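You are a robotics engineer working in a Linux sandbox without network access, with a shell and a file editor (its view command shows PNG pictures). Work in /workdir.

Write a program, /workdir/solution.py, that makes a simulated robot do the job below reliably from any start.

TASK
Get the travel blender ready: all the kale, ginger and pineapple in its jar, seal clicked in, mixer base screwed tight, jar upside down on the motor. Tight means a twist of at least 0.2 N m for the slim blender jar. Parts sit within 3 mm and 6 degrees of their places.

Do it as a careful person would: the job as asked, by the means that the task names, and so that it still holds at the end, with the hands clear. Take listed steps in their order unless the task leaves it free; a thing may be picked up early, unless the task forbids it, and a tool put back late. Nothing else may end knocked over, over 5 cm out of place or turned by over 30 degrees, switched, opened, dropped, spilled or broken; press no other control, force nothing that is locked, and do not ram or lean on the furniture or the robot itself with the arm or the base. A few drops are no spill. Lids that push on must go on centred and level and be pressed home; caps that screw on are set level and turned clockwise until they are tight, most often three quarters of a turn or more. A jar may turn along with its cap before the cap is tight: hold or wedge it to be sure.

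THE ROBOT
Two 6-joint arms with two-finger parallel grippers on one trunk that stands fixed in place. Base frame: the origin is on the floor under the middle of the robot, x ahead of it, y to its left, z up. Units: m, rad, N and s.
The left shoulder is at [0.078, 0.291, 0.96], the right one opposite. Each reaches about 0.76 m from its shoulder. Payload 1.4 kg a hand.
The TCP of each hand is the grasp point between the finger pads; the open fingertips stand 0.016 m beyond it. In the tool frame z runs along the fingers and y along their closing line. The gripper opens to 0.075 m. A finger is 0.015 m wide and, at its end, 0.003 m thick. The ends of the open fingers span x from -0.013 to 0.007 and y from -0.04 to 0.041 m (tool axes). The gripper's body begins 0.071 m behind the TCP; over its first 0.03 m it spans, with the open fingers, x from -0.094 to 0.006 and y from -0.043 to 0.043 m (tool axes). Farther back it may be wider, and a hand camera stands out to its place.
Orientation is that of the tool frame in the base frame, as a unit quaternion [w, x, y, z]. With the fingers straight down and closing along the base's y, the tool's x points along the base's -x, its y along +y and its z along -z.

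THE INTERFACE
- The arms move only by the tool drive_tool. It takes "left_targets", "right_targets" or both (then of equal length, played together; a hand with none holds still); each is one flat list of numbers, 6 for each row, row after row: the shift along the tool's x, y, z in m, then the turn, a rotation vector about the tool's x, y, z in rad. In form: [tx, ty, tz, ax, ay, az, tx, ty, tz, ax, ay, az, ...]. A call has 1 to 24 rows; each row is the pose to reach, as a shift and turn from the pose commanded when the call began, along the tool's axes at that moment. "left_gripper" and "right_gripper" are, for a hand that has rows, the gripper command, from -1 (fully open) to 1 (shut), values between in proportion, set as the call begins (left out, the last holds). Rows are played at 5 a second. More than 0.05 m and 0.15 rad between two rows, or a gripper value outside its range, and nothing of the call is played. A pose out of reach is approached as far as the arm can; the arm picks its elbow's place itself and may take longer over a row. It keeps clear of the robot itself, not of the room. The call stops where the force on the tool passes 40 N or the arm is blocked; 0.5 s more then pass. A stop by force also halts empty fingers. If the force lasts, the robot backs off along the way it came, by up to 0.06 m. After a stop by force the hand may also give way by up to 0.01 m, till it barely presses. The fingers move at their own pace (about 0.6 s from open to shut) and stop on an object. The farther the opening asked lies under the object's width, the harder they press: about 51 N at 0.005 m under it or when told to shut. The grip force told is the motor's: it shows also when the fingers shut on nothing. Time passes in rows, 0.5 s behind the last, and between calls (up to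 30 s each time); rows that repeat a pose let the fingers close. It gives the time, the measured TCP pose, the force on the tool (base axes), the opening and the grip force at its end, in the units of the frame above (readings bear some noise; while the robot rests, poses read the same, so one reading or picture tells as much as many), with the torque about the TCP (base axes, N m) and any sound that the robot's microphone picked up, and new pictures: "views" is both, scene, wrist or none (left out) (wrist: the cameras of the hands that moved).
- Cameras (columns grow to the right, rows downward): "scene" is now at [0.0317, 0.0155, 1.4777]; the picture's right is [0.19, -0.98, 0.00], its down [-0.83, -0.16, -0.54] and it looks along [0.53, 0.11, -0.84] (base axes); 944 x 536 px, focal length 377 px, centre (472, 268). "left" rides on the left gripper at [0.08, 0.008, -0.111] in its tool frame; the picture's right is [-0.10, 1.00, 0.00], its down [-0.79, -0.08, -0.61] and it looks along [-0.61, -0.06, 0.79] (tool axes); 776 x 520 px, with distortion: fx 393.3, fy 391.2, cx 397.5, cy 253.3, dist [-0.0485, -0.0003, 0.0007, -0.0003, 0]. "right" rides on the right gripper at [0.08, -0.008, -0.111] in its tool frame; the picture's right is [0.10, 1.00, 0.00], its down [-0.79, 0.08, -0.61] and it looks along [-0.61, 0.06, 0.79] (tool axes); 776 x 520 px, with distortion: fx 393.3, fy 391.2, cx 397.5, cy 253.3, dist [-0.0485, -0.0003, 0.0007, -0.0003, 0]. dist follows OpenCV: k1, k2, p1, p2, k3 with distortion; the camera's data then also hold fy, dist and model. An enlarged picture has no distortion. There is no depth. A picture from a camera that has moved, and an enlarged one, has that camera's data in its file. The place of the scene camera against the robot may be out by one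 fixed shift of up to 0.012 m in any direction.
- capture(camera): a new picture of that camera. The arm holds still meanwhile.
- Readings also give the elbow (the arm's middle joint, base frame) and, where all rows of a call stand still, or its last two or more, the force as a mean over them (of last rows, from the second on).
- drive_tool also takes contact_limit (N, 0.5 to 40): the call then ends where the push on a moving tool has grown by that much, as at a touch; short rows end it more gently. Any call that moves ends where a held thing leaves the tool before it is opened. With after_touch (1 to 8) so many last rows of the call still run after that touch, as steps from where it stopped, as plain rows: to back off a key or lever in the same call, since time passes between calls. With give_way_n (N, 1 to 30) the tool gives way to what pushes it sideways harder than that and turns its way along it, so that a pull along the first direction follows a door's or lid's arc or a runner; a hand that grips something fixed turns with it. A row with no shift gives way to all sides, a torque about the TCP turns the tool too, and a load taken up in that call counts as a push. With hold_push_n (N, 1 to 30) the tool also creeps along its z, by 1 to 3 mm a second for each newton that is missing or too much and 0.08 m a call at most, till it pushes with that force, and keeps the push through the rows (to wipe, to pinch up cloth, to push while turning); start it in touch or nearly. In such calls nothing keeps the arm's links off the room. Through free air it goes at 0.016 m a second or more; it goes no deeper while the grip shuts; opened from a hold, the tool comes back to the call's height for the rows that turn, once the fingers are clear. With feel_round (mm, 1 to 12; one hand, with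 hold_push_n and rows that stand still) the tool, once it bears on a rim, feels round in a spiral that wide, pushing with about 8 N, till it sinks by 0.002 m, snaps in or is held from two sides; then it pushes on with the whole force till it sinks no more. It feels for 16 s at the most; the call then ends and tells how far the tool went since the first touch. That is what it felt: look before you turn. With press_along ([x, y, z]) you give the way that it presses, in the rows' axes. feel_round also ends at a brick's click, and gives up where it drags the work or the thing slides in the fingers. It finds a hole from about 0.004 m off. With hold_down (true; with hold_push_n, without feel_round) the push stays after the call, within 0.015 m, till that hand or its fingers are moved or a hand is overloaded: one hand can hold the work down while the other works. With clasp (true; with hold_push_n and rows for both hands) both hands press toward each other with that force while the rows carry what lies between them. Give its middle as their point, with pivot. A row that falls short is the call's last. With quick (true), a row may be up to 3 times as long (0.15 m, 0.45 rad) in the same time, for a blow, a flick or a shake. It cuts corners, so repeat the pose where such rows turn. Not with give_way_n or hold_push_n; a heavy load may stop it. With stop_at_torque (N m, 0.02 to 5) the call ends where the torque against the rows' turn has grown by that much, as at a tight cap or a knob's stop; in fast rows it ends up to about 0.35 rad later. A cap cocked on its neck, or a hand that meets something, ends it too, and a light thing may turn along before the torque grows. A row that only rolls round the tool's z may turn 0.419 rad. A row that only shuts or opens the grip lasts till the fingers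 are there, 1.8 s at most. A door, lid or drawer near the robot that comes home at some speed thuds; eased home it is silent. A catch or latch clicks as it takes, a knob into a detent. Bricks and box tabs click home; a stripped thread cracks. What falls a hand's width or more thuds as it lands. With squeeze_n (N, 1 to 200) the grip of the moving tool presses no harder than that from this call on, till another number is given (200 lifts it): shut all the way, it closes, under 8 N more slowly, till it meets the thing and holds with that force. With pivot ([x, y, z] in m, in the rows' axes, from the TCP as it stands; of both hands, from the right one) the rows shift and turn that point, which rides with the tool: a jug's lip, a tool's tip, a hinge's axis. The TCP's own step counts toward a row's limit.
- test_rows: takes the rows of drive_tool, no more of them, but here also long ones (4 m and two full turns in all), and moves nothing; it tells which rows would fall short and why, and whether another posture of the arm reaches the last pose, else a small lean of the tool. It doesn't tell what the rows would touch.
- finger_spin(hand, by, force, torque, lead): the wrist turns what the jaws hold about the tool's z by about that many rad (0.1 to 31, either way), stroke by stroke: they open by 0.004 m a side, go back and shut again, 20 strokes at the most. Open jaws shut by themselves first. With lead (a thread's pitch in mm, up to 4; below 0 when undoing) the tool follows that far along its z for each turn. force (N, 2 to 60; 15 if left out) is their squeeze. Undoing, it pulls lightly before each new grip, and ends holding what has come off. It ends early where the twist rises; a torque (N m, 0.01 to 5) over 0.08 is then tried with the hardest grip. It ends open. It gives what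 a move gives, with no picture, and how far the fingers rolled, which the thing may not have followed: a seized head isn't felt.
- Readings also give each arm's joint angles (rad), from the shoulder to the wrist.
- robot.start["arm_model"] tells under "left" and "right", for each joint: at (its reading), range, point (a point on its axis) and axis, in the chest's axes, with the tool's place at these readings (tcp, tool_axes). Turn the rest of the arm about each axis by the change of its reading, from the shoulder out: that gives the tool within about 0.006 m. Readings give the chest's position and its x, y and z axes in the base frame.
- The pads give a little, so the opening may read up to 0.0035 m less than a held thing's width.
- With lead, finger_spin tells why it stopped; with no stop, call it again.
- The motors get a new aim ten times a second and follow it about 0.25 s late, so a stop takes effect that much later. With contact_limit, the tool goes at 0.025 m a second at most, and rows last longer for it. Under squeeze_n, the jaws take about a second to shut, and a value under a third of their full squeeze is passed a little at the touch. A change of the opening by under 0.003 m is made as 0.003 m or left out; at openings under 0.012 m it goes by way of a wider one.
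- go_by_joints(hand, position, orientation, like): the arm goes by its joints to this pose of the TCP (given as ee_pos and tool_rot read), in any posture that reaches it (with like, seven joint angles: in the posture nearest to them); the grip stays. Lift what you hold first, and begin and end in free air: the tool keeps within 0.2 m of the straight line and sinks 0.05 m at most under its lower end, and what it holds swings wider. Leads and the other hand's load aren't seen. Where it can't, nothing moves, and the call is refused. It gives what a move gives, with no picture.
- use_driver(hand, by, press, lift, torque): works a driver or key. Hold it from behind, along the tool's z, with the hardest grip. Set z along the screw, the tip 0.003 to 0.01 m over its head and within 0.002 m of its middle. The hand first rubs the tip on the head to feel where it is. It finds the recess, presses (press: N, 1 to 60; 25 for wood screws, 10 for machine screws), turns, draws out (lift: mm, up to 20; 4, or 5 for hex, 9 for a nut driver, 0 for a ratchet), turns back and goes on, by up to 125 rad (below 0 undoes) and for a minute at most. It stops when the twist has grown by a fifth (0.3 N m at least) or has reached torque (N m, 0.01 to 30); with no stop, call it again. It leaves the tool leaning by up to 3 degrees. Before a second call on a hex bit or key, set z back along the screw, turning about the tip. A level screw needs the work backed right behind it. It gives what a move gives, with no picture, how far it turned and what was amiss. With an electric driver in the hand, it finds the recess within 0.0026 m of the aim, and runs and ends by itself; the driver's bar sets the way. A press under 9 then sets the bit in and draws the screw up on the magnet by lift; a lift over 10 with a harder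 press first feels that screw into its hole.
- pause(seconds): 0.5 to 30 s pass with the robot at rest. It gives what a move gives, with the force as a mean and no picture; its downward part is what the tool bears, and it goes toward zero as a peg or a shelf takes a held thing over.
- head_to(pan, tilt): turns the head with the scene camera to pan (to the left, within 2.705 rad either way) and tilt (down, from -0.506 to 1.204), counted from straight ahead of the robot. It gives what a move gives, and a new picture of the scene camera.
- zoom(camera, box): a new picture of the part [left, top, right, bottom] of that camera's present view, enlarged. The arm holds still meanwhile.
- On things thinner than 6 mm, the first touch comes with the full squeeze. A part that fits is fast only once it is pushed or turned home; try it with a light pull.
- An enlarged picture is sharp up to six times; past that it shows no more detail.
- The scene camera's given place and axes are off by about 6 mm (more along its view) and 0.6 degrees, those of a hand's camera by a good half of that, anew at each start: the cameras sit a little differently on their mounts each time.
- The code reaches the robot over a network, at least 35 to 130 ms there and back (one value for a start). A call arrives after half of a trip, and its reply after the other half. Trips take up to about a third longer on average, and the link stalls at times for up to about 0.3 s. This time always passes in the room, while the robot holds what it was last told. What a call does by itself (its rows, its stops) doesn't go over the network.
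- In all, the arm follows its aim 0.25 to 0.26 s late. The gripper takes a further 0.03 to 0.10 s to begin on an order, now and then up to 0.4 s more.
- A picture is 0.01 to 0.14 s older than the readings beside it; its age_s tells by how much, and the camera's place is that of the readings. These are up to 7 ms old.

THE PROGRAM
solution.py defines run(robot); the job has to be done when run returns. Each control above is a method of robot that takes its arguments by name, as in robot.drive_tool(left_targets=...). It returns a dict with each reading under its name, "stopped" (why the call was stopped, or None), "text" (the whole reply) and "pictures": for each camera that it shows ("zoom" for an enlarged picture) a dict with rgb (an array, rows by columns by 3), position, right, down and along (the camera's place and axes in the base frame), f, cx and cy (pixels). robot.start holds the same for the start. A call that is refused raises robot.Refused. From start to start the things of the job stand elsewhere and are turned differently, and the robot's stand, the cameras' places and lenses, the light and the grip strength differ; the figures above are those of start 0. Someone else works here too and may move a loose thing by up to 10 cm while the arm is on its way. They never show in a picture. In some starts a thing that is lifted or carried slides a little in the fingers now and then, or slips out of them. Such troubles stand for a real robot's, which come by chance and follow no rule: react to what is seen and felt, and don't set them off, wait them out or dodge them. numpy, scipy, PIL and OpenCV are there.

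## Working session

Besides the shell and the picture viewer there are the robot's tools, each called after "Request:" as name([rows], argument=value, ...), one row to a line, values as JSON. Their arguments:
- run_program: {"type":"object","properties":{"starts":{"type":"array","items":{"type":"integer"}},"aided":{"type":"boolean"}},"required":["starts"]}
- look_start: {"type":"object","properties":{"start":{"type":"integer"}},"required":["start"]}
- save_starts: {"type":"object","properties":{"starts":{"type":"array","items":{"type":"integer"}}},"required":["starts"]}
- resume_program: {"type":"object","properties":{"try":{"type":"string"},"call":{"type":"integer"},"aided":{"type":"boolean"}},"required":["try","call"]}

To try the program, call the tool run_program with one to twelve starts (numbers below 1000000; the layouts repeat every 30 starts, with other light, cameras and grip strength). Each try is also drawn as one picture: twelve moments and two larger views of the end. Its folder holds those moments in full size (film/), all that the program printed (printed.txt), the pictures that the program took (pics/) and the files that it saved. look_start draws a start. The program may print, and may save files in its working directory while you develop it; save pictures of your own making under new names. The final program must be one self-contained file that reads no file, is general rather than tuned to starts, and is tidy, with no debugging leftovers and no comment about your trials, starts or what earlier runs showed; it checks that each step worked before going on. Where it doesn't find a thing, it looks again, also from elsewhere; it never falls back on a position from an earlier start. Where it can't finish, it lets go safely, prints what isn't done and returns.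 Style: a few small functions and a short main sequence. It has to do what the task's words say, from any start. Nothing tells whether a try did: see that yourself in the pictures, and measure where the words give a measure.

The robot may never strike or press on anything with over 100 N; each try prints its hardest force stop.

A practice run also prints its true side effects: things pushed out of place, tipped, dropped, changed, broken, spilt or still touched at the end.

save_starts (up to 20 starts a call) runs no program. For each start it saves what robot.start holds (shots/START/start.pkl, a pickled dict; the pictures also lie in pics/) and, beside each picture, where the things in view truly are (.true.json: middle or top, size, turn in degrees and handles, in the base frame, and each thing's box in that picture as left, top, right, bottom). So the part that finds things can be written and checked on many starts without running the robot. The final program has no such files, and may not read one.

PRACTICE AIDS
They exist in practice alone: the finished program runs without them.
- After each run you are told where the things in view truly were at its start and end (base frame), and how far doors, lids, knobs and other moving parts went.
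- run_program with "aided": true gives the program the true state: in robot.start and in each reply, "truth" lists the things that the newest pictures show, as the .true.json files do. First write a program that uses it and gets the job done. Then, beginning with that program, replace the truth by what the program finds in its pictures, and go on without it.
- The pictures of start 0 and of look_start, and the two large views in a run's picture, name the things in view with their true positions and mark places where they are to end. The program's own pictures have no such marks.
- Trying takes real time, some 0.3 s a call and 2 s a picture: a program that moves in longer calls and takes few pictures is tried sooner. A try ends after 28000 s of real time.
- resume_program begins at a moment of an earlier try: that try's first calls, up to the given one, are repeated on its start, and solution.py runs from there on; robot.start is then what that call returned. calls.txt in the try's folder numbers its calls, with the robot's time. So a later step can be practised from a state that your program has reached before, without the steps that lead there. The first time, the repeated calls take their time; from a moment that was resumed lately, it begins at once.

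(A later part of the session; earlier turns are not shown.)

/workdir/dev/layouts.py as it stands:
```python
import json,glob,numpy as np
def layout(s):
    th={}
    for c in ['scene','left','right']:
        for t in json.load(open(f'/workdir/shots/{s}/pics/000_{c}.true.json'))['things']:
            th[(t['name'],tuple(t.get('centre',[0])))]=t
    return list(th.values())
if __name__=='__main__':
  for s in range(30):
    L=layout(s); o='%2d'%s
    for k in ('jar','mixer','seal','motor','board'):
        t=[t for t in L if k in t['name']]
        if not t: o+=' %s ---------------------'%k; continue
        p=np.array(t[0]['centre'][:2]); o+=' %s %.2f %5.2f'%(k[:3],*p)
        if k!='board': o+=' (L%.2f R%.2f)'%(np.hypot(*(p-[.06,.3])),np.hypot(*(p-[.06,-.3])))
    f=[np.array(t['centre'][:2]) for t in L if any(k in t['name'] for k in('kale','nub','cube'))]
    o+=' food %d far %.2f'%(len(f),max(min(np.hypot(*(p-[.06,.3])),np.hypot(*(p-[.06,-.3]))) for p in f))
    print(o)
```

```bash
cd /workdir/dev; cat p5_calibration.py; cat harness.py trial.py; cat lg.sh dry.sh build.sh ed.py
```

```text
# ---------------------------------------------------------------- calibration by the grain of the table

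SLACK = np.repeat([0.003, 0.0007], 3)
HEAD_SPREAD = np.repeat([0.008, 0.006], 3)
ARM_SPREAD = np.r_[0.008, 0.01, 0.01, 0.05, 0.05, 0.05, np.repeat([0.004, 0.0025, 0.004], 3), 0.01, 0.003, 0.003]
TIP_CORNERS = np.array([[0.005, -0.0396, 0.016], [0.005, 0.0396, 0.016]])


def patterns(views, poses, ground, bare, scales):
    """The grain on the ground as each view shows it, and where both see bare wood."""
    for view, T in zip(views, poses):
        bare = bare & (view.sample("wood", ground, T) > 0.99)
    return *(grain(view.sample("light", ground, T), bare, *scales) for view, T in zip(views, poses)), bare


def align_roughly(view, head, guesses, ground, bare):
    """The guess of the camera's pose that suits the head camera's map best, shifted along the table to fit."""
    ground, bare, margin = ground[::2, ::2], bare[::2, ::2], 14
    mapped = np.pad(patterns([head], [head.T], ground, bare, (1, 4))[0], margin)
    found = []
    for T in guesses:
        seen, mask = patterns([view], [T], ground, bare, (1, 4))
        scores = cv2.matchTemplate(mapped, seen, cv2.TM_CCORR) / np.sqrt(mask.sum() + 1)
        steps = np.subtract(np.unravel_index(scores.argmax(), scores.shape), margin)
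        found.append((scores.max(), shift(*steps * 2 * MAP_STEP) @ T))
    return max(found, key=lambda f: f[0])[1]


def align(view, head, T, ground, bare):
    """The poses of both cameras at which their pictures of the grain agree, the weights of that finding, and its quality."""
    poses, stiffness = np.array([T, head.T]), np.diag(np.repeat([100, 300, 400, 600], 3))
    for scales in [(3, 9)] * 3 + [(2, 6)] * 3 + [(1.1, 4)] * 6:
        a, b, mask = patterns([view, head], poses, ground, bare, scales)
        a, b = (p / np.sqrt(blur(p * p, 9) + 1e-3) for p in (a, b))
        likeness = blur(a * b, 9)
        used = grow(mask, -1) & (likeness > 0)
        gx, gy = (g[used] for g in np.gradient((a + b) / 2, MAP_STEP))
        columns = []
        for sign, pose_ in zip((1, -1), poses):
            ray = ground[used] - pose_[:3, 3]
            slope = sign * vector(gx, gy, -(gx * ray[:, 0] + gy * ray[:, 1]) / ray[:, 2])
            columns += [np.cross(ray, slope), slope]
        weight = (likeness / np.sqrt(1 + (a - b) ** 2))[used, None] / 4
        J, miss = np.hstack(columns) * weight, (a - b)[used] * weight[:, 0]
        poses = nudge(poses, 1.5 * np.linalg.solve(J.T @ J + stiffness ** 2, J.T @ miss).reshape(2, 6))
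    weights = np.linalg.qr(np.r_[np.c_[J[:, :6], J], np.eye(18)[:6] / SLACK[:, None], np.zeros((12, 18))], mode="r")[6:, 6:]
    return poses, weights, np.sum(likeness[mask]) / (mask.sum() + 1500)


def find_fingertips(views, mount):
    """The rays to the open fingers' outermost corners, which are dark in all the pictures."""
    light, lens = np.percentile([view.map("light") for view in views], 70, 0), views[0]
    tips = []
    for u, v in np.int32(lens.project(TIP_CORNERS, mount)):
        patch = cv2.resize(np.exp(light[v - 25:v + 25, u - 25:u + 25]), None, fx=4, fy=4)
        rows, columns = np.nonzero(largest(patch < np.percentile(patch, [3, 70]).mean()))
        end = rows < rows.min() + 12
        tips.append(np.array([columns[end].mean(), rows[end].mean() - 7]) / 4 + (u - 25.375, v - 25.375))
    return cv2.undistortPoints((np.array(tips)[:, None] - lens.centre) / lens.f, np.eye(3), lens.dist)[:, 0]


class Calibration:
    """The errors of the head camera's place and, for each arm, of its joints, its camera's mount and its stand."""

    def __init__(self, head, mounts):
        self.nominal_head, self.mounts, self.matches = head, mounts, {hand: [] for hand in SIDE}
        self.fingertips = {}
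        self.spread = np.r_[HEAD_SPREAD, ARM_SPREAD, ARM_SPREAD]
        self.x = self.prior = 0 * self.spread
        self.covariance = np.diag(self.spread ** 2)

    def errors(self, hand, x=None):
        joint, mount, stand = np.reshape((self.x if x is None else x)[6:], (2, 3, 6))[int(hand == "right")]
        return joint, twist(mount), twist(stand, np.array([0.06, 0.3 * SIDE[hand], 0.96]))

    def head(self, x=None):
        return nudge(self.nominal_head, (self.x if x is None else x)[:6])

    def links(self, hand, q, x=None):
        joint, _, stand = self.errors(hand, x)
        return [stand @ link for link in chain(hand, q + joint)]

    def camera(self, hand, q, x=None):
        return self.links(hand, q, x)[-1] @ self.mounts[hand] @ self.errors(hand, x)[1]

    def joints(self, hand, T):
        """The joint readings at which the tool is truly at T, and the least margin to a joint's limit."""
        joint, _, stand = self.errors(hand)
        q, stretch = joints(hand, inv(stand) @ T)
        q = q - joint
        return q, np.minimum(np.minimum(q - LOW, HIGH - q).min(-1), stretch)

    def misfit(self, x):
        misses = [(x - self.prior) / self.spread]
        for hand in SIDE:
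            if self.matches[hand]:
                q, poses, weights = map(np.array, zip(*self.matches[hand]))
                miss = np.einsum("nij,nj->ni", weights, np.c_[offset(self.camera(hand, q, x), poses[:, 0]), offset(self.head(x), poses[:, 1])])
                misses.append((miss / (1 + np.sum(miss ** 2, 1, keepdims=True) / 25) ** 0.25).ravel())
        for hand, rays in self.fingertips.items():
            tips = apply(inv(self.mounts[hand] @ self.errors(hand, x)[1]), TIP_CORNERS)
            misses.append((tips[:, :2] / tips[:, 2:] - rays).ravel() / 0.0018)
        return np.concatenate(misses)

    def add(self, hand, q, view, head, room):
        """Matches a picture of a hand camera to the head camera's map and, if it fits, learns from it."""
        near = room.bare & (view.sample("wood", room.ground) > 0) & (norm(room.ground - view.T[:3, 3]) < 0.5)
        if near.sum() < 2000:
            return
        window = tuple(slice(i.min(), i.max()) for i in np.nonzero(grow(near, 12)))
        ground, bare = room.ground[window], room.bare[window]
        draws = RANDOM.multivariate_normal(self.x, self.covariance, (40, 20, 8, 2)[min(len(self.matches[hand]), 3)])
        T = align_roughly(view, head, [view.T] + [self.camera(hand, q, x) for x in draws], ground, bare)
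        poses, weights, quality = align(view, head, T, ground, bare)
        if quality > 0.3:
            self.matches[hand].append((q, poses, weights))
            self.adjust()
            return self.matches[hand][-1]

    def adjust(self):
        for _ in range(3):
            miss = self.misfit(self.x)
            J = np.transpose([self.misfit(self.x + step) - miss for step in 1e-6 * np.eye(len(self.x))]) / 1e-6
            self.covariance = inv(J.T @ J)
            self.x = self.x - self.covariance @ J.T @ miss

    def fix_head(self):
        """From now on the head camera's pose stays, so that places once measured stay true."""
        self.prior[:6], self.spread[:6] = self.x[:6], 1e-6

    def matched_camera(self, hand, q, poses, weights):
        """The camera's pose with what one match tells beyond the model."""
        T = self.camera(hand, q)
        miss = weights @ np.r_[offset(T, poses[0]), offset(self.head(), poses[1])]
        return nudge(T, -SLACK ** 2 * (weights[:, :6].T @ miss))
"""Development harness: logging, checkpoints."""
import sys,os,pickle,time
os.environ['OMP_NUM_THREADS']='1'; os.environ['OPENBLAS_NUM_THREADS']='1'
import lib
from lib import *
cv2.setNumThreads(1)
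np.set_printoptions(precision=4,suppress=True,linewidth=200)
class Logged:
    def __init__(s,robot,n=0): s._r=robot; s.n=n; s.start=robot.start; s.Refused=robot.Refused; s.truth={}; s.verbose=False; s.seen={}
    def __getattr__(s,name):
        f=getattr(s._r,name)
        def g(**k):
            r=f(**k); s.n+=1
            for t in r.get('truth',[]): s.truth[t['name']]=t
            if r.get('truth'):
                s.last_truth=r['truth']; s.seen.update({(t['name'],tuple(t['centre'])):t for t in r['truth']})
            if notes(r) or r.get('stopped'): print('  [%d]'%s.n,name,{a:b for a,b in k.items() if 'targets' not in a},'->',r.get('stopped'),notes(r))
            return r
        return g
def notes(r): return ' | '.join(l for l in r['text'].split('\n') if not l.startswith(('left_','right_','time:','chest','head pan','left joints allow','right joints allow','taken')) and 'of its own' not in l)[:400]
def checkpoint(rig,name,**extra):
    robot=rig.robot; maps=rig.head.maps,rig.head.channels; rig.robot=None; rig.head.maps={}; rig.head.channels=None; rig.state.pop('pictures',None)
    pickle.dump((rig,robot.n,extra),open(name+'.pkl','wb')); rig.robot=robot; rig.head.maps,rig.head.channels=maps
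    print('CHECKPOINT',name,'call',robot.n)
def restore(robot,path):
    lib.Rig0=getattr(lib,'Rig0',lib.Rig); rig,n,extra=pickle.load(open(path,'rb')); h=rig.head
    rig.head=View(dict(rgb=h.rgb,f=h.f[0],cx=h.centre[0]+.5,cy=h.centre[1]+.5),h.T)
    rig.heard=getattr(rig,'heard','')
    if not hasattr(rig,'expected'): rig.expected={'motor':1,'jar':1,'base':1,'ring':1,**FOOD}; rig.doubted=[]; rig.room=Room(rig.head)
    if robot: rig.robot=Logged(robot,n); rig.state.update(robot.start)
    return rig,extra
def headzoom(rig,P,r):
    w=rig.head; f0=rig.lens['f']; c=np.array([rig.lens['cx'],rig.lens['cy']])
    X=apply(inv(w.T),np.array(P,float)); u,v=X[:2]/X[2]*f0+c; s=max(f0*r/X[2],536/12)
    p=rig.do('zoom',camera='scene',box=[int(u-s*944/536),int(v-s),int(u+s*944/536),int(v+s)])['pictures']['zoom']
    return View(p,w.T,w.wood)
def spheres_on(rig,v,hands=SIDE):
    im=np.clip(v.rgb*1.6,0,255).astype(np.uint8)
    for h in hands:
        for p,r in zip(*rig.spheres(h,rig.q(h))):
            z=apply(inv(v.T),p)[2]
            if z>0.05: cv2.circle(im,tuple(np.int32(v.project(p).clip(-9999,9999))),int(r*v.f[0]/z),(255,0,255),1)
    return im
def put(name,im): cv2.imwrite(name+'.png',im[...,::-1])
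def thing(rig,kind): return [t for t in rig.things if t.kind==kind][0]
def wristzoom(rig,hand,P,r):
    T=rig.calibration.camera(hand,rig.q(hand)); X=apply(inv(T),np.array(P,float)); u,v=X[:2]/X[2]*392+(397,253); s=max(392*r/X[2],44)
    u=np.clip(u,s*1.5,776-s*1.5); v=np.clip(v,s,520-s)
    p=rig.do('zoom',camera=hand,box=[int(u-s*1.49),int(v-s),int(u+s*1.49),int(v+s)])['pictures']['zoom']
    N=chain(hand,rig.q(hand))[-1]@rig.calibration.mounts[hand]
    return View(p,T@inv(N)@camera_pose(p),rig.wood[hand])
SHOTS=[]
def shot(v,label='',gain=1.4,w=520):
    im=v if isinstance(v,np.ndarray) else v.rgb
    im=cv2.resize(np.clip(im*float(gain),0,255).astype(np.uint8),(w,int(w*im.shape[0]/im.shape[1])),interpolation=cv2.INTER_AREA); im=np.pad(im,((0,max(0,int(w*0.675)-im.shape[0])),(0,0),(0,0)))[:int(w*0.675)]
    cv2.putText(im,'%d %s'%(len(SHOTS),label),(4,16),0,0.55,(255,0,255),2); SHOTS.append(im)
    ims=SHOTS+[0*im]*(-len(SHOTS)%3)
    for k in range(0,len(ims),12): put('sheet%d'%(k//12),np.vstack([np.hstack(ims[i:i+3]) for i in range(k,min(k+12,len(ims)),3)]))
def tell(rig,*names):
    for n in names:
        for k,t in rig.robot.truth.items():
            if n in k: print('    truth',k,t['centre'],t['size'],'yaw',t['yaw'],'tilt',t['tilt'],t['foot_top_z'])
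def status(rig,hand,label=''):
    s=rig.state; T=rig.tool(hand)
    print(label,'[%d] t=%.0f'%(rig.robot.n,s['time']),hand,T[:3,3].round(4),'open',s[hand+'_opening'],'ff',s[hand+'_finger_force'],'F',s[hand+'_force'],'M',s[hand+'_wrist_torque'])
def heading_to(hand,p): return bearing(np.array(p)-[0.06,0.3*SIDE[hand],0])
def track(rig,hand,label=''):
    """true blender pose against the model"""
    rig.do('capture',camera='scene'); rig.do('capture',camera=hand); t=rig.robot.truth; a,j=np.array(t['small mixer base']['centre']),np.array(t['slim blender jar']['centre'])
    b=rig.held[hand]; B=rig.tool(hand)@b.T; ax=unit(j-a); R=rig.tool(hand)[:3,:3]
    print(label,'[%d] t=%.0f'%(rig.robot.n,rig.state['time']),'jar-model in blender frame',(B[:3,:3].T@(j-apply(B,[0,0,BLENDER_H-JAR_H/2]))*1000).round(1),'tool: jar',(apply(inv(rig.tool(hand)),j)*1000).round(1),'axis',(R.T@ax).round(3),'model',b.T[:3,2].round(3),'down',(-R[2]).round(2),'open',rig.opening(hand),rig.state[hand+'_finger_force'])
KEY={'kale':'kale','ginger':'nub','pineapple':'pineapple','ring':'seal','base':'mixer','jar':'jar','motor':'motor','blender':'jar'}
def true_things(rig):
    """all things from the newest scene + wrist pictures"""
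    return rig.robot.last_truth
def compare(rig,truth):
    out=[]
    for t in rig.things:
        c=[np.array(u['centre']) for u in truth if KEY.get(t.kind,'?') in u['name']]
        if c: d=min(((t.at+t.height/2*UP-p) for p in c),key=norm); out.append((t.kind,d*1000))
    m=np.median([d for _,d in out],0); print('offset',m.round(1),' '.join('%s(%.0f,%.0f)'%(k[:3],*(d-m)[:2]) for k,d in out))
"""runs lib with tracing; long log in log.txt, crops in sheet*.png, views in views.pkl"""
from harness import *
import harness,data,traceback,builtins,resource
LOG=[None]; RIG=[None]; DEPTH=[0]
def log(*a):
    if LOG[0] is None: LOG[0]=open('log.txt','w',buffering=1)
    r=RIG[0]; builtins.print('[%3d %3.0fs]'%(r.robot.n,r.state['time']) if r and r.robot else '',' '*DEPTH[0],*a,file=LOG[0])
harness.print=log
def both(*a): log(*a); builtins.print(*a)
lib.print=lambda *a:(both if str(a[0]).startswith(('Not done','Something')) else log)(*a)
def short(a):
    if isinstance(a,Thing): return '%s@%s'%(a.kind,a.at.round(3))
    if isinstance(a,str): return a
    if isinstance(a,np.ndarray) and a.shape==(4,4): return 'T%s z%s'%(a[:3,3].round(3),a[:3,2].round(2))
    return ''
def traced(name,after=None):
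    f=getattr(lib,name)
    def g(*a,**k):
        log(name,*filter(None,map(short,a)),k or ''); DEPTH[0]+=1
        try: r=f(*a,**k)
        except Failed as e:
            if not hasattr(e,'told'): e.told=1; both('  !',name,'call',RIG[0].robot.n,e)
            raise
        finally: DEPTH[0]-=1
        if after: after(r,*a)
        return r
    setattr(lib,name,g)
CROPS=[]; VIEWS=[]
def keep(label,v,kind,T,score=0):
    rig=RIG[0]; im=data.crop(v,kind,T,200); cv2.putText(im,'%d %s %.2f'%(rig.robot.n,label,score),(3,14),0,0.45,(255,0,255),1); CROPS.append(im)
    ims=CROPS+[0*im]*(-len(CROPS)%8)
    for k in range(0,len(ims),40):
        if k+40>=len(CROPS): put('crops%d'%(k//40),np.vstack([np.hstack(ims[i:i+8]) for i in range(k,min(k+40,len(ims)),8)]))
    pickle.dump(dict(label=label,n=rig.robot.n,kind=kind,T=T,png=cv2.imencode('.png',v.rgb)[1],cam=v.T,f=v.f,centre=v.centre,dist=v.dist,wood=v.wood,truth=getattr(rig.robot,'last_truth',None),
                     tools={h:rig.tool(h) for h in SIDE},open={h:rig.opening(h) for h in SIDE}),open('views.pkl','ab'))
FIT=lib.fit
def fit(views,shape,T,spread,*a,**k):
    s,T2=FIT(views,shape,T,spread,*a,**k); caller=sys._getframe(1)
    while caller.f_code.co_name.startswith(('<','measure')): caller=caller.f_back
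    if caller.f_code.co_name!='search':
        kind=[k for k in SHAPES if SHAPES[k] is shape][0]; log('fit',kind,'%.2f'%s,'moved',(offset(T2,T)*[57,57,57,1000,1000,1000]).round(1),error(kind,T2))
        for v in views: keep(caller.f_code.co_name[:7],v,kind,T2,s)
    return s,T2
def error(kind,T):
    rig=RIG[0]; c=[np.array(u['centre']) for u in getattr(rig.robot,'last_truth',[]) if KEY.get(kind,'?') in u['name']]
    return 'err %s'%((min(((apply(T,[0,0,SIZES['jar' if kind=='blender' else kind][1]/2])-p) for p in c),key=norm))*1000-getattr(rig,'off',0)).round(0) if c else ''
def peek(rig,hand,label):
    """development only: the held thing against the truth"""
    t=rig.held[hand]; p=rig.do('capture',camera=hand)['pictures'][hand]; v=View(p,rig.calibration.camera(hand,rig.q(hand)),rig.wood[hand]); T=rig.tool(hand)@t.T
    keep(label,v,t.kind,T); log('in hand',t.kind,error(t.kind,T),'open',rig.opening(hand),rig.state[hand+'_finger_force'])
def surveyed(r,rig):
    if rig.robot.seen and not hasattr(rig,'off'):
        truth=list(rig.robot.seen.values()); rig.off=np.median([min(((t.at+t.height/2*UP-np.array(u['centre'])) for u in truth if KEY[t.kind] in u['name']),key=norm) for t in rig.things if t.kind in KEY],0)*1000
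        checkpoint(rig,'cal',truth=truth)
    log('things',' '.join(short(t) for t in rig.things))
def instrument(peeks=True):
    lib.fit=fit
    ins=lib.insist
    def insist(c,what): log('plan',what,'%.2f'%c[0]); return ins(c,what)
    lib.insist=insist
    for n in NAMES:
        if hasattr(lib,n): traced(n,AFTER.get(n) if peeks or n=='survey' else None)
    for n in STEPS: traced(n,lambda r,rig,n=n:checkpoint(rig,n))
    def check_neighbours(rig,views,thing,f=lib.check_neighbours):
        log('near',' '.join('%s(%s)'%(o.kind[:3],','.join('%.2f'%(contrast(v,SHAPES[o.kind],o.T,o.T[None],0.003)[0]/SURE[o.kind]) if in_view(rig,v,o) else '-' for v in views)) for o in rig.all(*SURE) if o is not thing))
        return f(rig,views,thing)
    lib.check_neighbours=check_neighbours
    lg=lib.let_go
    def let_go(rig,hand,*a):
        if peeks and rig.held[hand] and rig.held[hand] not in rig.things: peek(rig,hand,'release')
        return lg(rig,hand,*a)
    lib.let_go=let_go
NAMES='survey put_down free_hands grasp take leave set_down relocate hand_over bring_jar put_in bring_base lay_seal sweep_rim press_seal turn_base_over close_on look_for_strays seat fetch'.split()
STEPS='fill_jar fit_seal screw_base mount'.split()
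AFTER=dict(survey=surveyed,take=lambda r,rig,hand,*a:peek(rig,hand,'taken'),hand_over=lambda r,rig,giver,*a:peek(rig,OTHER[giver],'handed'),
           sweep_rim=lambda r,rig,hand,base,*a:(keep('swept',lib.look(rig,hand),'base',base.T),tell(rig,'seal','mixer')),
           lay_seal=lambda r,rig:(keep('laid',lib.close_up(rig,rig.the('base')),'base',rig.the('base').T),tell(rig,'seal','mixer')))
def trial(robot,resume=None,steps=None,peeks=True):
    instrument(peeks); R=lib.Rig
    try:
        if resume:
            RIG[0]=rig=restore(robot,resume)[0]
            for s in steps: lib.attempt(rig,getattr(lib,s)) if isinstance(s,str) else s(rig)
        else:
            def make(robot): RIG[0]=R(robot); return RIG[0]
            lib.Rig=make; R.__qualname__='Rig0'; lib.Rig0=R; lib.run(Logged(robot))
    except Exception as e:
        log(traceback.format_exc()); both('ENDED',repr(e),[f.name for f in traceback.extract_tb(e.__traceback__) if f.name not in('g','trial')])
    both('cpu %.0f rss %d MB'%(time.process_time(),resource.getrusage(0).ru_maxrss/1000))
#!/bin/bash
# lg.sh run from to : log lines between two call numbers
awk -v a=$2 -v b=${3:-9999} '/^\[/{n=substr($0,2,index($0,"]")); split(n,p," "); c=p[1]+0; if(c>=a&&c<=b) print}' /workdir/runs/$1/log.txt | grep -v "${4:- near }" | sed 's/the commanded pose is now the measured one//g; s/  */ /g; s/stopped in row [0-9]* ([a-z]* hand): [a-z ]*; *$//' | cut -c1-${W:-170}
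#!/bin/bash
cd /workdir/dev; ./build.sh; a=(); b=(); i=0; for k in "$@"; do if ((i%2)); then b+=($k); else a+=($k); fi; ((i++)); done
python3 fake.py ${a[@]} > /tmp/a.txt 2>&1 & if ((${#b[@]})); then python3 fake.py ${b[@]} > /tmp/b.txt 2>&1; else : > /tmp/b.txt; fi; wait; cat /tmp/a.txt /tmp/b.txt | sort -n -s
#!/bin/bash
cd /workdir/dev
for f in p[0-9]_*.py; do cat $f; echo; done | sed -e :a -e '/^\n*$/{$d;N;ba' -e '}' > lib.py
def sub(f,a,b,n=1):
    s=open(f).read(); assert s.count(a)>=1,(f,a); open(f,'w').write(s.replace(a,b) if n==0 else s.replace(a,b,n))
def cut(f,a,b,new):
    s=open(f).read(); i=s.index(a); j=s.index(b,i) if b else len(s); open(f,'w').write(s[:i]+new+s[j:])
```

```bash
cd /workdir/dev; cat fake.py views.py sheet.py data.py; python3 layouts.py | cut -c1-220
```

```text
"""kinematic dry run of the planning"""
from harness import *
import glob,traceback
class Fake:
    def __init__(s,rig): s.rig=rig; s.n=0; s.t=0; s.start={}; s.low=[]; s.Refused=KeyError
    def drive_tool(s,**k):
        rig=s.rig; h='left' if 'left_targets' in k else 'right'; r=np.reshape(k[h+'_targets'],(-1,6)); s.n+=1; s.t+=0.2*len(r)+0.65
        assert len(r)<=24
        P=pose(rot(r[:,3:]),r[:,:3]); d=norm(offset(P,np.r_[np.eye(4)[None],P[:-1]]).reshape(-1,2,3)); assert (d<[0.15,0.05]).all(),d
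        q,m=joints(h,chain(h,rig.q(h))[-1]@P[-1]); out={h+'_joint angles':np.insert(q,2,0),'stopped':None,h+'_wrist_torque':[0,0,1],OTHER[h]+'_wrist_torque':[0,0,-1]}
        if h+'_gripper' in k:
            o=(1-k[h+'_gripper'])/2*0.075; out[h+'_opening']=o if o>0 else {4.5:0.022,12:0.005}.get(k.get('squeeze_n'),0.059)
        if 'hold_push_n' in k: out['heard']='snap'
        if 'stop_at_torque' in k:
            s.strokes=getattr(s,'strokes',0)+1
            if s.strokes>4: out.update({'stopped':'torque',h+'_joint angles':rig.state[h+'_joint angles']})
        return out
def dry(run,steps=None,verbose=False):
    rig,e=restore(None,run+'/cal.pkl'); rig.robot=Fake(rig); log=[]
    lib.look=lib.close_up=lambda *a:None
    lib.shows_ring=lambda *a:True; lib.seat=lambda rig,hand,G,d:(rig.move(hand,shift(z=d+0.008)@G),rig.move(hand,G))
    lib.confirm=lambda *a:np.eye(4)
    def viewpoints(rig): park(rig); return []
    lib.viewpoints=viewpoints
    def survey(rig,**w): park(rig)
    lib.survey=survey
    def insist(c,what):
        log.append('%s %s%.2f'%(what,c[1][0].upper() if isinstance(c[1],str) else '',c[0])); return INSIST(c,what)
    lib.insist=insist
    t=time.process_time()
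    for step in steps or (fill_jar,fit_seal,screw_base,mount):
        try: step(rig)
        except Failed as e: log.append('FAILED %s: %s'%(step.__name__,e)); log.append(str([f.name for f in traceback.extract_tb(e.__traceback__)][1:])); break
        if step is fill_jar: log.append('jar at %s'%rig.the('jar').at.round(2))
        if step is fit_seal: log.append('base at %s'%rig.the('base').at.round(2))
    food=[float(l.split()[-1].strip('LR!')) for l in log if l.startswith(('take the food','reach over the jar'))]
    print(int(run.split('start')[1])%30,'cpu %.0f t %.0f'%(time.process_time()-t,rig.robot.t),'food %.2f |'%min(food+[9]),' | '.join(l.replace('the ','') for l in log if not l.startswith(('take the food','reach over the jar'))),flush=True)
    return rig
INSIST=lib.insist
CALS={int(r.split('start')[1].split('/')[0])%30:r[:-8] for r in sorted(glob.glob('/workdir/runs/*/cal.pkl')) if int(r.split('/')[3][:3])>=32}
if __name__=='__main__':
    lib.print=lambda *a:None
    for k in [int(a) for a in sys.argv[1:]] or sorted(CALS): dry(CALS[k])
import pickle,glob,cv2,numpy as np
from lib import *
def views(run):
    out=[]
    for r in sorted(glob.glob('/workdir/runs/'+run)):
        try: f=open(r+'/views.pkl','rb')
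        except FileNotFoundError: continue
        while True:
            try: d=pickle.load(f)
            except EOFError: break
            d['run']=r.split('/')[-1]; out.append(d)
    return out
def rgb(d): return cv2.imdecode(d['png'],1)
def view(d): return View(dict(rgb=rgb(d),f=d['f'][0],fy=d['f'][1],cx=d['centre'][0]+.5,cy=d['centre'][1]+.5,dist=d['dist']),d['cam'],d['wood'])
"""sheet.py run:from-to ... -> pics/a.png with the kept views (whole pictures or crops)"""
import sys; from views import *; import data
ims=[];labels=[]; size=int(sys.argv[1]); r=float(sys.argv[2])
for a in sys.argv[3:]:
    run,*rng=a.split(':'); rng=rng or ['0-9999']; want=rng[1:] ; lo,hi=map(int,(rng[0].split('-')*2)[:2])
    for d in views(run):
        if lo<=d['n']<=hi and d['label']!='sight' and (not want or d['kind'] in want or d['label'] in want):
            v=view(d); dist=norm(d['T'][:3,3]-v.T[:3,3])
            ims.append(data.crop(v,d['kind'],d['T'],size,r=v.f[0]*r/dist if r else None)); labels.append('%s %d %s'%(d['run'][9:],d['n'],d['label']))
data.save('a',ims,min(len(ims),1600//size),labels); print(len(ims))
import pickle,glob,sys,time
from lib import *
np.set_printoptions(precision=3,suppress=True,linewidth=200)
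RUNS=sorted(glob.glob('/workdir/runs/011_start*'))
def load(run):
    d=pickle.load(open(run+'/survey.pkl','rb'))
    d['things']=list({(t['name'],tuple(t['centre'])):t for t in d['truth'] if 'mailer' not in t['name']}.values())
    return d
def save(name,ims,cols=None,labels=None):
    ims=[np.clip(i,0,255).astype(np.uint8) for i in ims]; ims=[np.dstack([i]*3) if i.ndim==2 else i for i in ims]
    H=max(i.shape[0] for i in ims); W=max(i.shape[1] for i in ims); cols=cols or len(ims)
    out=np.zeros((H*-(-len(ims)//cols),W*cols,3),np.uint8)
    for k,i in enumerate(ims):
        i=np.ascontiguousarray(i)
        if labels: cv2.putText(i,str(labels[k]),(3,14),0,0.5,(255,0,255),1)
        out[k//cols*H:k//cols*H+i.shape[0],k%cols*W:k%cols*W+i.shape[1]]=i
    cv2.imwrite('/workdir/pics/%s.png'%name,out[...,::-1])
def draw(v,im,kind,T,col=(255,0,255),shape=None):
    for cloud,_,_ in shape or SHAPES[kind]:
        P=apply(T,outline(cloud,apply(inv(T),v.T[:3,3]),60)[0])
        for p in v.project(P): cv2.circle(im,tuple(np.int32(np.clip(p,-999,9999)*16)),8,col,-1,cv2.LINE_AA,4)
def drawbox(v,im,b,col=(0,255,255)):
    T=inv(b[0]); C=np.mgrid[-1:2:2,-1:2:2,-1:2:2].reshape(3,-1).T*b[1]
    for i in range(8):
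        for j in range(i):
            if bin(i^j).count('1')==1:
                P=apply(T,np.linspace(C[i],C[j],200)); P=P[(P-v.T[:3,3])@v.T[:3,2]>0.1]
                if len(P): cv2.polylines(im,[np.int32(v.project(P))],False,col,2)
def mounts(start): return {h:inv(chain(h,np.delete(start[h+'_joint angles'],2))[-1])@camera_pose(start['pictures'][h]) for h in SIDE}
KEY={'kale':'kale','ginger':'nub','pineapple':'pineapple','ring':'seal','base':'mixer','jar':'jar','motor':'motor'}
def crop(v,kind,T,size=260,shape=None,name=None,r=None):
    import copy
    sh=shape or SHAPES[kind]; uv=v.project(apply(T,np.concatenate([c for c,_,_ in sh]))); c=(uv.min(0)+uv.max(0))/2; r=r or (uv.max(0)-uv.min(0)).max()*0.56+6; k=size/2/r
    src=v.rgb if name is None else np.dstack([np.clip(np.nan_to_num(v.map(name))*(170 if name not in('haze',) else 40)+(0 if name!='haze' else 50),0,255).astype(np.uint8)]*3)
    M=np.c_[k*np.eye(2),size/2-k*c]; im=np.clip(cv2.warpAffine(src,M,(size,size),flags=cv2.INTER_CUBIC)*1.5,0,255).astype(np.uint8)
    w=copy.copy(v); w.f=v.f*k; w.centre=v.centre*k+M[:,2]; draw(w,im,kind,T,shape=sh); return im
def calibrated(run):
    d=load(run); cal,Ts=pickle.load(open(run+'/cal.pkl','rb')); head=View(stitch([d['wide']]+d['tiles']),cal.head())
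    return d,cal,head,[View(p,cal.matched_camera(h,*m) if m else cal.camera(h,q),head.wood) for (h,q,p),(_,_,m) in zip(d['views'],Ts)]
 0 jar 0.68  0.04 (L0.67 R0.71) mix 0.50 -0.09 (L0.59 R0.49) sea 0.71 -0.10 (L0.77 R0.68) mot 0.55  0.14 (L0.51 R0.66) boa 0.34  0.22 food 7 far 0.47
 1 jar 0.61  0.02 (L0.61 R0.64) mix 0.48 -0.11 (L0.58 R0.46) sea 0.73 -0.06 (L0.76 R0.72) mot 0.55  0.14 (L0.51 R0.66) boa 0.34  0.22 food 7 far 0.50
 2 jar 0.60  0.06 (L0.59 R0.64) mix 0.40  0.12 (L0.39 R0.54) sea 0.53 -0.09 (L0.61 R0.52) mot 0.51  0.17 (L0.47 R0.65) boa 0.30  0.26 food 7 far 0.60
 3 jar 0.58  0.06 (L0.57 R0.63) mix 0.49  0.01 (L0.52 R0.53) sea 0.68 -0.02 (L0.70 R0.68) mot 0.55  0.21 (L0.50 R0.71) boa 0.34  0.27 food 7 far 0.44
 4 jar 0.64 -0.02 (L0.66 R0.64) mix 0.54 -0.16 (L0.66 R0.50) sea 0.73 -0.18 (L0.82 R0.68) mot 0.55  0.07 (L0.54 R0.61) boa 0.34  0.15 food 7 far 0.67
 5 jar 0.65 -0.01 (L0.67 R0.66) mix 0.55 -0.03 (L0.59 R0.56) sea 0.57 -0.16 (L0.69 R0.53) mot 0.55  0.14 (L0.51 R0.66) boa 0.35  0.21 food 6 far 0.48
 6 jar 0.59  0.01 (L0.60 R0.61) mix 0.31 -0.04 (L0.42 R0.36) sea 0.58 -0.21 (L0.73 R0.53) mot 0.51  0.10 (L0.49 R0.61) boa 0.30  0.18 food 7 far 0.54
 7 jar 0.64  0.02 (L0.64 R0.66) mix 0.31  0.06 (L0.35 R0.44) sea 0.72 -0.12 (L0.78 R0.68) mot 0.55  0.14 (L0.51 R0.66) boa 0.34  0.22 food 7 far 0.52
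 8 jar 0.61  0.21 (L0.56 R0.75) mix 0.50  0.32 (L0.44 R0.76) sea 0.69 -0.05 (L0.72 R0.68) mot 0.51  0.17 (L0.47 R0.65) boa 0.31  0.24 food 7 far 0.55
 9 jar 0.65  0.14 (L0.61 R0.73) mix 0.51  0.04 (L0.52 R0.57) sea 0.65 -0.08 (L0.70 R0.63) mot 0.55  0.21 (L0.50 R0.71) boa 0.33  0.29 food 7 far 0.43
10 jar 0.53  0.05 (L0.53 R0.58) mix 0.43 -0.05 (L0.51 R0.45) sea 0.63 -0.06 (L0.68 R0.62) mot 0.48  0.14 (L0.45 R0.60) boa 0.27  0.22 food 7 far 0.57
11 jar 0.73 -0.05 (L0.75 R0.71) mix 0.57 -0.15 (L0.68 R0.53) sea 0.59 -0.29 (L0.80 R0.53) mot 0.58  0.03 (L0.59 R0.62) boa 0.33  0.12 food 7 far 0.52
12 jar 0.68  0.01 (L0.68 R0.69) mix 0.51 -0.16 (L0.64 R0.47) sea 0.65 -0.09 (L0.70 R0.62) mot 0.55  0.07 (L0.54 R0.61) boa 0.34  0.15 food 7 far 0.48
13 jar 0.57 -0.41 (L0.87 R0.52) mix 0.34 -0.39 (L0.74 R0.29) sea 0.50 -0.54 (L0.95 R0.50) mot 0.54 -0.24 (L0.72 R0.48) boa 0.45 -0.04 food 7 far 0.59
14 jar 0.68  0.14 (L0.65 R0.76) mix 0.48 -0.05 (L0.54 R0.49) sea 0.68  0.00 (L0.68 R0.69) mot 0.55  0.21 (L0.50 R0.71) boa 0.33  0.27 food 7 far 0.54
15 jar 0.65  0.09 (L0.62 R0.70) mix 0.50  0.02 (L0.52 R0.55) sea 0.62 -0.10 (L0.69 R0.59) mot 0.51  0.17 (L0.47 R0.65) boa 0.30  0.25 food 7 far 0.58
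16 jar 0.55 -0.00 (L0.57 R0.57) mix 0.54 -0.22 (L0.70 R0.48) sea 0.64 -0.06 (L0.69 R0.63) mot 0.51  0.10 (L0.49 R0.61) boa 0.30  0.18 food 7 far 0.49
17 jar 0.66  0.01 (L0.66 R0.67) mix 0.41 -0.07 (L0.51 R0.42) sea 0.65 -0.15 (L0.75 R0.61) mot 0.55  0.14 (L0.51 R0.66) boa 0.33  0.26 food 7 far 0.54
18 jar 0.37 -0.53 (L0.89 R0.39) mix 0.55 -0.58 (L1.01 R0.57) seal --------------------- mot 0.43 -0.39 (L0.79 R0.39) boa 0.33 -0.14 food 6 far 0.46
19 jar 0.71 -0.07 (L0.75 R0.69) mix 0.51 -0.10 (L0.61 R0.49) sea 0.67 -0.23 (L0.81 R0.61) mot 0.62  0.07 (L0.61 R0.67) boa 0.41  0.15 food 7 far 0.53
20 jar 0.66 -0.05 (L0.70 R0.65) mix 0.70 -0.27 (L0.86 R0.64) sea 0.58 -0.22 (L0.74 R0.53) mot 0.55  0.07 (L0.54 R0.61) boa 0.31  0.18 food 7 far 0.48
21 jar 0.66 -0.01 (L0.67 R0.67) mix 0.49 -0.14 (L0.62 R0.46) sea 0.73 -0.12 (L0.79 R0.69) mot 0.55  0.07 (L0.54 R0.61) boa 0.34  0.15 food 7 far 0.53
22 jar 0.52 -0.23 (L0.70 R0.47) mix 0.37 -0.23 (L0.61 R0.32) sea 0.44 -0.40 (L0.80 R0.39) motor --------------------- board --------------------- food 7 far 0.53
23 jar 0.66  0.12 (L0.62 R0.73) mix 0.47 -0.09 (L0.57 R0.46) sea 0.56  0.04 (L0.57 R0.61) mot 0.51  0.17 (L0.47 R0.65) boa 0.30  0.26 food 7 far 0.46
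24 jar 0.57 -0.06 (L0.63 R0.56) mix 0.26  0.02 (L0.34 R0.38) sea 0.55 -0.18 (L0.69 R0.50) mot 0.51  0.10 (L0.49 R0.61) boa 0.31  0.16 food 7 far 0.62
25 jar 0.61  0.06 (L0.60 R0.66) mix 0.47 -0.01 (L0.51 R0.50) sea 0.68 -0.07 (L0.72 R0.66) mot 0.55  0.14 (L0.51 R0.66) boa 0.34  0.22 food 7 far 0.44
26 jar 0.57  0.05 (L0.57 R0.62) mix 0.69  0.15 (L0.65 R0.77) sea 0.64 -0.07 (L0.69 R0.62) mot 0.51  0.17 (L0.47 R0.65) boa 0.30  0.26 food 7 far 0.42
27 jar 0.68  0.05 (L0.67 R0.71) mix 0.36  0.01 (L0.42 R0.43) sea 0.60 -0.18 (L0.72 R0.56) mot 0.55  0.14 (L0.51 R0.66) boa 0.34  0.22 food 7 far 0.51
28 jar 0.63  0.02 (L0.64 R0.65) mix 0.52 -0.23 (L0.70 R0.46) sea 0.57 -0.14 (L0.67 R0.53) mot 0.51  0.10 (L0.49 R0.61) boa 0.32  0.19 food 7 far 0.44
29 jar 0.65 -0.02 (L0.67 R0.65) mix 0.21  0.08 (L0.26 R0.41) sea 0.62 -0.19 (L0.74 R0.57) mot 0.51  0.10 (L0.49 R0.61) boa 0.30  0.18 food 7 far 0.45
```

```bash
cd /workdir/dev; ./lg.sh 037_start144 219 520 | cut -c1-150 | head -90
```

```text
[219 326s] CHECKPOINT fill_jar call 219
[219 326s] free_hands 
[220 329s] survey 
[225 329s] things rest@[ 0.542 -0.185 0.74 ] motor@[0.512 0.101 0.74 ] jar@[0.351 0.15 0.752] base@[0.262 0.021 0.74 ] ring@[ 0.542 -0.185 0.755]
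[225 329s] fit_seal 
[225 329s] lay_seal 
[225 329s] plan move the ring 0.94
[225 329s] grasp right ring@[ 0.542 -0.185 0.755] T[ 0.534 -0.208 0.772] z[ 0.32 -0.04 -0.95] 
[229 337s] fit ring 0.85 moved [ 0. 0. 0. 0.4 -0.1 0. ] err [-1. 1. 1.]
[229 337s] close_on right ring@[ 0.543 -0.185 0.755] T[ 0.534 -0.208 0.772] z[ 0.32 -0.04 -0.95] 
[239 349s] ! close_on call 239 the fingers did not close on the ring
[239 349s] Trying again, since the fingers did not close on the ring.
[239 349s] free_hands 
[241 354s] survey 
[246 354s] things rest@[ 0.542 -0.185 0.74 ] motor@[0.512 0.101 0.74 ] jar@[0.351 0.15 0.752] base@[0.262 0.021 0.74 ] ring@[ 0.539 -0.182 0.755]
[246 354s] fit_seal 
[246 354s] lay_seal 
[246 354s] plan move the ring 0.97
[246 354s] grasp right ring@[ 0.539 -0.182 0.755] T[ 0.535 -0.206 0.772] z[ 0.13 -0.01 -0.99] 
[249 362s] fit ring 0.86 moved [ 0. 0. 0. 0.4 -0.7 0. ] err [-1. 1. 1.]
[249 362s] close_on right ring@[ 0.54 -0.183 0.755] T[ 0.535 -0.206 0.772] z[ 0.13 -0.01 -0.99] 
[264 380s] fit base 0.80 moved [ 0. 0. 0. -0.9 -0.1 0. ] err [1. 0. 1.]
[265 380s] [265] drive_tool {} -> stopped in row 1 (right hand): the held thing left the tool; 
[265 382s] ! lay_seal call 265 the right hand lost its hold
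[265 382s] Trying again, since the right hand lost its hold.
[265 382s] free_hands 
[268 390s] survey 
[273 390s] things rest@[ 0.542 -0.185 0.74 ] motor@[0.512 0.101 0.74 ] jar@[0.351 0.15 0.752] base@[0.262 0.021 0.74 ]
[273 390s] fit_seal 
[273 390s] press_seal 
[273 390s] plan press the seal in 1.00
[276 398s] fit base 0.56 moved [ 0. 0. 0. -0.9 0.1 0. ] err [1. 0. 1.]
[277 398s] sweep_rim left base@[0.261 0.021 0.74 ] 
[292 419s] truth seal ring [0.245, -0.004, 0.766] [0.054, 0.052, 0.004] yaw 165.0 tilt 74 [0.729, 0.802]
[292 419s] truth small mixer base [0.244, 0.025, 0.758] [0.06, 0.06, 0.036] yaw 74.0 tilt 0 [0.74, 0.776]
[292 419s] sweep_rim left base@[0.261 0.021 0.74 ] 
[300 431s] truth seal ring [0.245, -0.004, 0.766] [0.054, 0.052, 0.004] yaw 165.0 tilt 74 [0.729, 0.802]
[300 431s] truth small mixer base [0.244, 0.025, 0.758] [0.06, 0.06, 0.036] yaw 74.0 tilt 0 [0.74, 0.776]
[303 433s] fit base 0.62 moved [ 0. 0. 0. -16.9 2.4 0. ] err [ 2. -0. 1.]
[312 450s] ! fit_seal call 312 the seal did not click
[312 450s] Trying again, since the seal did not click.
[312 450s] free_hands 
[314 456s] survey 
[319 456s] things rest@[ 0.542 -0.185 0.74 ] motor@[0.512 0.101 0.74 ] jar@[0.351 0.15 0.752] base@[0.245 0.028 0.74 ]
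[319 456s] fit_seal 
[319 456s] press_seal 
[319 456s] plan press the seal in 0.49
[322 465s] fit base 0.46 moved [ 0. 0. 0. -1.5 1. 0. ] err [-0. 1. 1.]
[323 465s] ! press_seal call 323 the ring is not on the base
[323 465s] Trying again, since the ring is not on the base.
[323 465s] free_hands 
[325 474s] survey 
[379 631s] ! survey call 379 the ring was not found
[379 631s] Trying again, since the ring was not found.
[379 631s] free_hands 
[380 633s] survey 
[434 790s] ! survey call 434 the ring was not found
[434 790s] Trying again, since the ring was not found.
[434 790s] free_hands 
[435 792s] survey 
[489 950s] ! survey call 489 the ring was not found
[489 950s] Trying again, since the ring was not found.
[489 950s] free_hands 
[490 952s] survey 
```

```bash
cd /workdir/runs; for r in 037_start139 037_start140 037_start141 037_start142 037_start143 037_start145 037_start146 037_start147 037_start149; do echo $r; grep -E " (stroke|twist|seat) " $r/log.txt | sed 's/stopped in row.*torque.*/STOP/; s/  */ /g' | sed -E 's/([0-9]\.[0-9]{2})[0-9]+/\1/g' | cut -d']' -f2- | tr '\n' ';' | cut -c1-900; echo; done; grep -h -A2 "lay_seal" 037*/log.txt | head -0; for r in 037*; do grep -E "truth (seal|small)" $r/log.txt | head -2 | sed -E 's/.*truth [a-z ]*(\[[^]]*\]).*tilt ([0-9]*).*/\1 t\2/' | tr '\n' ' '; echo $r; done
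```

```text
037_start139
 seat left T[0.37 0.20 0.92] z[-0. 0. -1.] ; seat {} [ 0.41 -0.90 5.88]; stroke 1.59 None; stroke 1.58 None; stroke 1.58 None; stroke 1.58 None; stroke 1.47 STOP; twist [-0.03, 0.1, 0.22] [0.07, -0.02, -0.21]; twist [-0.04, 0.11, 0.3] [0.08, -0.07, -0.2]; twist [-0.02, 0.1, 0.45] [0.05, -0.06, -0.34]; stroke 0.02 STOP; twist [0.05, -0.01, 0.25] [-0.08, 0.05, -0.21]; twist [0.09, 0.06, 0.43] [-0.07, -0.02, -0.35]; twist [-0.01, 0.01, 0.63] [-0.07, -0.04, -0.55]; seat left T[0.61 0.06 0.97] z[ 0.71 -0.28 -0.65] ; seat {} [ 2.78 -1.30 -2.65];

037_start140
 seat left T[0.34 0.1 0.92] z[ 0. 0. -1.] ; seat {} [0.38 0.48 1.70]; stroke 1.59 None; stroke 1.49 STOP; twist [0.05, 0.01, 0.02] [-0.07, -0.03, -0.03]; twist [0.04, 0.03, 0.08] [-0.01, -0.03, -0.05]; twist [-0.06, 0.08, 0.03] [0.09, -0.06, -0.06]; stroke 1.46 STOP; twist [-0.39, 0.01, 0.29] [0.44, -0.01, -0.3]; twist [-0.7, 0.15, 0.66] [0.91, -0.21, -0.62]; seat left T[0.54 0.06 0.97] z[ 0.49 -0.39 -0.78] ; seat {} [ 3.81 -0.64 -0.96];

037_start141
 seat left T[0.33 0.13 0.92] z[-0.01 0. -1. ] ; seat {} [ 0.11 -0.54 1.58 ]; stroke 1.58 None; stroke 1.59 None; stroke 1.58 None; stroke 1.58 None; stroke 1.53 STOP; twist [-0.18, 0.1, 0.43] [0.16, -0.11, -0.41]; twist [-0.01, 0.01, 0.63] [0.0, -0.04, -0.53]; seat left T[0.54 0.07 0.97] z[ 0.55 -0.32 -0.77] ; seat {} [ 1.58 0.31 -1.21];

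037_start142
 seat left T[0.36 0.16 0.92] z[-0. -0.01 -1. ] ; seat {} [-2.10 0.01 -0.83]; stroke 1.58 None; stroke 1.58 None; stroke 1.59 None; stroke 1.50 STOP; twist [-0.05, 0.01, 0.17] [0.06, -0.07, -0.12]; twist [-0.01, 0.09, 0.31] [0.01, -0.08, -0.24]; twist [0.1, 0.09, 0.51] [-0.06, 0.0, -0.46]; seat right T[ 0.48 -0.09 0.97] z[ 0.33 0.22 -0.92] ; seat {} [ 3.57 2.21 -4.68];

037_start143
 seat left T[0.32 0.24 0.92] z[-0. 0. -1.] ; seat {} [ 0.26 0.42 -0.28 ]; stroke 1.59 None; stroke 1.59 None; stroke 1.58 None; stroke 1.48 STOP; twist [-0.08, 0.11, 0.3] [0.08, -0.05, -0.26]; twist [-0.05, 0.1, 0.35] [-0.05, -0.09, -0.35]; twist [-0.16, 0.13, 0.59] [0.12, -0.06, -0.52]; seat left T[0.50 0.17 0.97] z[ 0.37 -0.19 -0.91] ; seat {} [ 2.25 1.11 -4.76];

037_start145
 seat left T[0.34 0.21 0.92] z[-0. -0. -1.] ; seat {} [-0.56 -0.63 -0.69]; stroke 1.58 None; stroke 1.58 None; stroke 1.58 None; stroke 1.44 STOP; twist [-0.14, 0.07, 0.22] [0.16, -0.06, -0.23]; twist [0.0, 0.1, 0.32] [0.03, -0.1, -0.28]; twist [0.04, 0.09, 0.32] [-0.02, -0.01, -0.29]; stroke -1.62e-05 STOP; twist [0.13, -0.05, 0.34] [-0.17, 0.07, -0.29]; twist [0.08, -0.08, 0.62] [-0.21, 0.09, -0.53]; seat left T[0.54 0.14 0.97] z[ 0.54 -0.25 -0.81] ; seat {} [ 1.84 -0.72 -2.93];

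037_start146
 seat left T[0.34 0.19 0.92] z[-0. -0. -1.] ; seat {} [1.84 0.52 0.20]; stroke 1.58 None; stroke 1.58 None; stroke 1.59 None; stroke 1.52 STOP; twist [-0.07, 0.32, 0.49] [-0.01, -0.18, -0.46];

037_start147
 seat left T[0.30 0.27 0.92] z[-0. 0. -1.] ; seat {} [ 0.26 -1.03 -0.41]; stroke 1.59 None; stroke 1.59 None; stroke 1.58 None; stroke 1.48 STOP; twist [0.02, 0.07, 0.23] [-0.04, -0.07, -0.19]; twist [0.08, -0.04, 0.34] [-0.11, 0.1, -0.36]; twist [-0.03, 0.1, 0.56] [0.04, -0.15, -0.47]; seat left T[0.54 0.13 0.97] z[ 0.49 -0.2 -0.85] ; seat {} [ 6.10 -1.29 15.96]; seat {'feel_round': 12} [10.42 -5.06 12.96]; ! seat call 417 the blender did not go home; seat left T[0.54 0.13 0.97] z[ 0.52 -0.13 -0.85] ; seat {} [ 1.81 0.3 -2.79];

037_start149
 seat left T[0.32 0.17 0.92] z[-0. 0. -1.] ; seat {} [-2.12 1.92 -1.63 ]; stroke 1.59 None; stroke 1.58 None; stroke 1.59 None; stroke 1.52 STOP; twist [0.0, 0.11, 0.45] [0.0, -0.06, -0.34]; twist [-0.03, 0.29, 0.9] [0.01, -0.21, -0.75]; seat left T[0.51 0.10 0.97] z[ 0.51 -0.12 -0.85] ; seat {} [ 1.76 2.26 -2.63];

[0.393, -0.032, 0.777] t3 [0.397, -0.036, 0.758] t0 037_start139
[0.387, -0.093, 0.761] t0 [0.387, -0.093, 0.758] t0 037_start140
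[0.496, -0.145, 0.761] t0 [0.495, -0.145, 0.758] t0 037_start141
[0.37, -0.226, 0.777] t2 [0.371, -0.23, 0.758] t0 037_start142
[0.473, -0.087, 0.777] t4 [0.474, -0.094, 0.758] t0 037_start143
[0.245, -0.004, 0.766] t74 [0.244, 0.025, 0.758] t0 037_start144
[0.391, -0.035, 0.777] t3 [0.395, -0.033, 0.758] t0 037_start145
[0.385, -0.027, 0.777] t2 [0.383, -0.023, 0.758] t0 037_start146
[0.364, 0.008, 0.761] t0 [0.364, 0.007, 0.758] t0 037_start147
037_start148
[0.37, -0.078, 0.761] t0 [0.369, -0.078, 0.758] t0 037_start149
```

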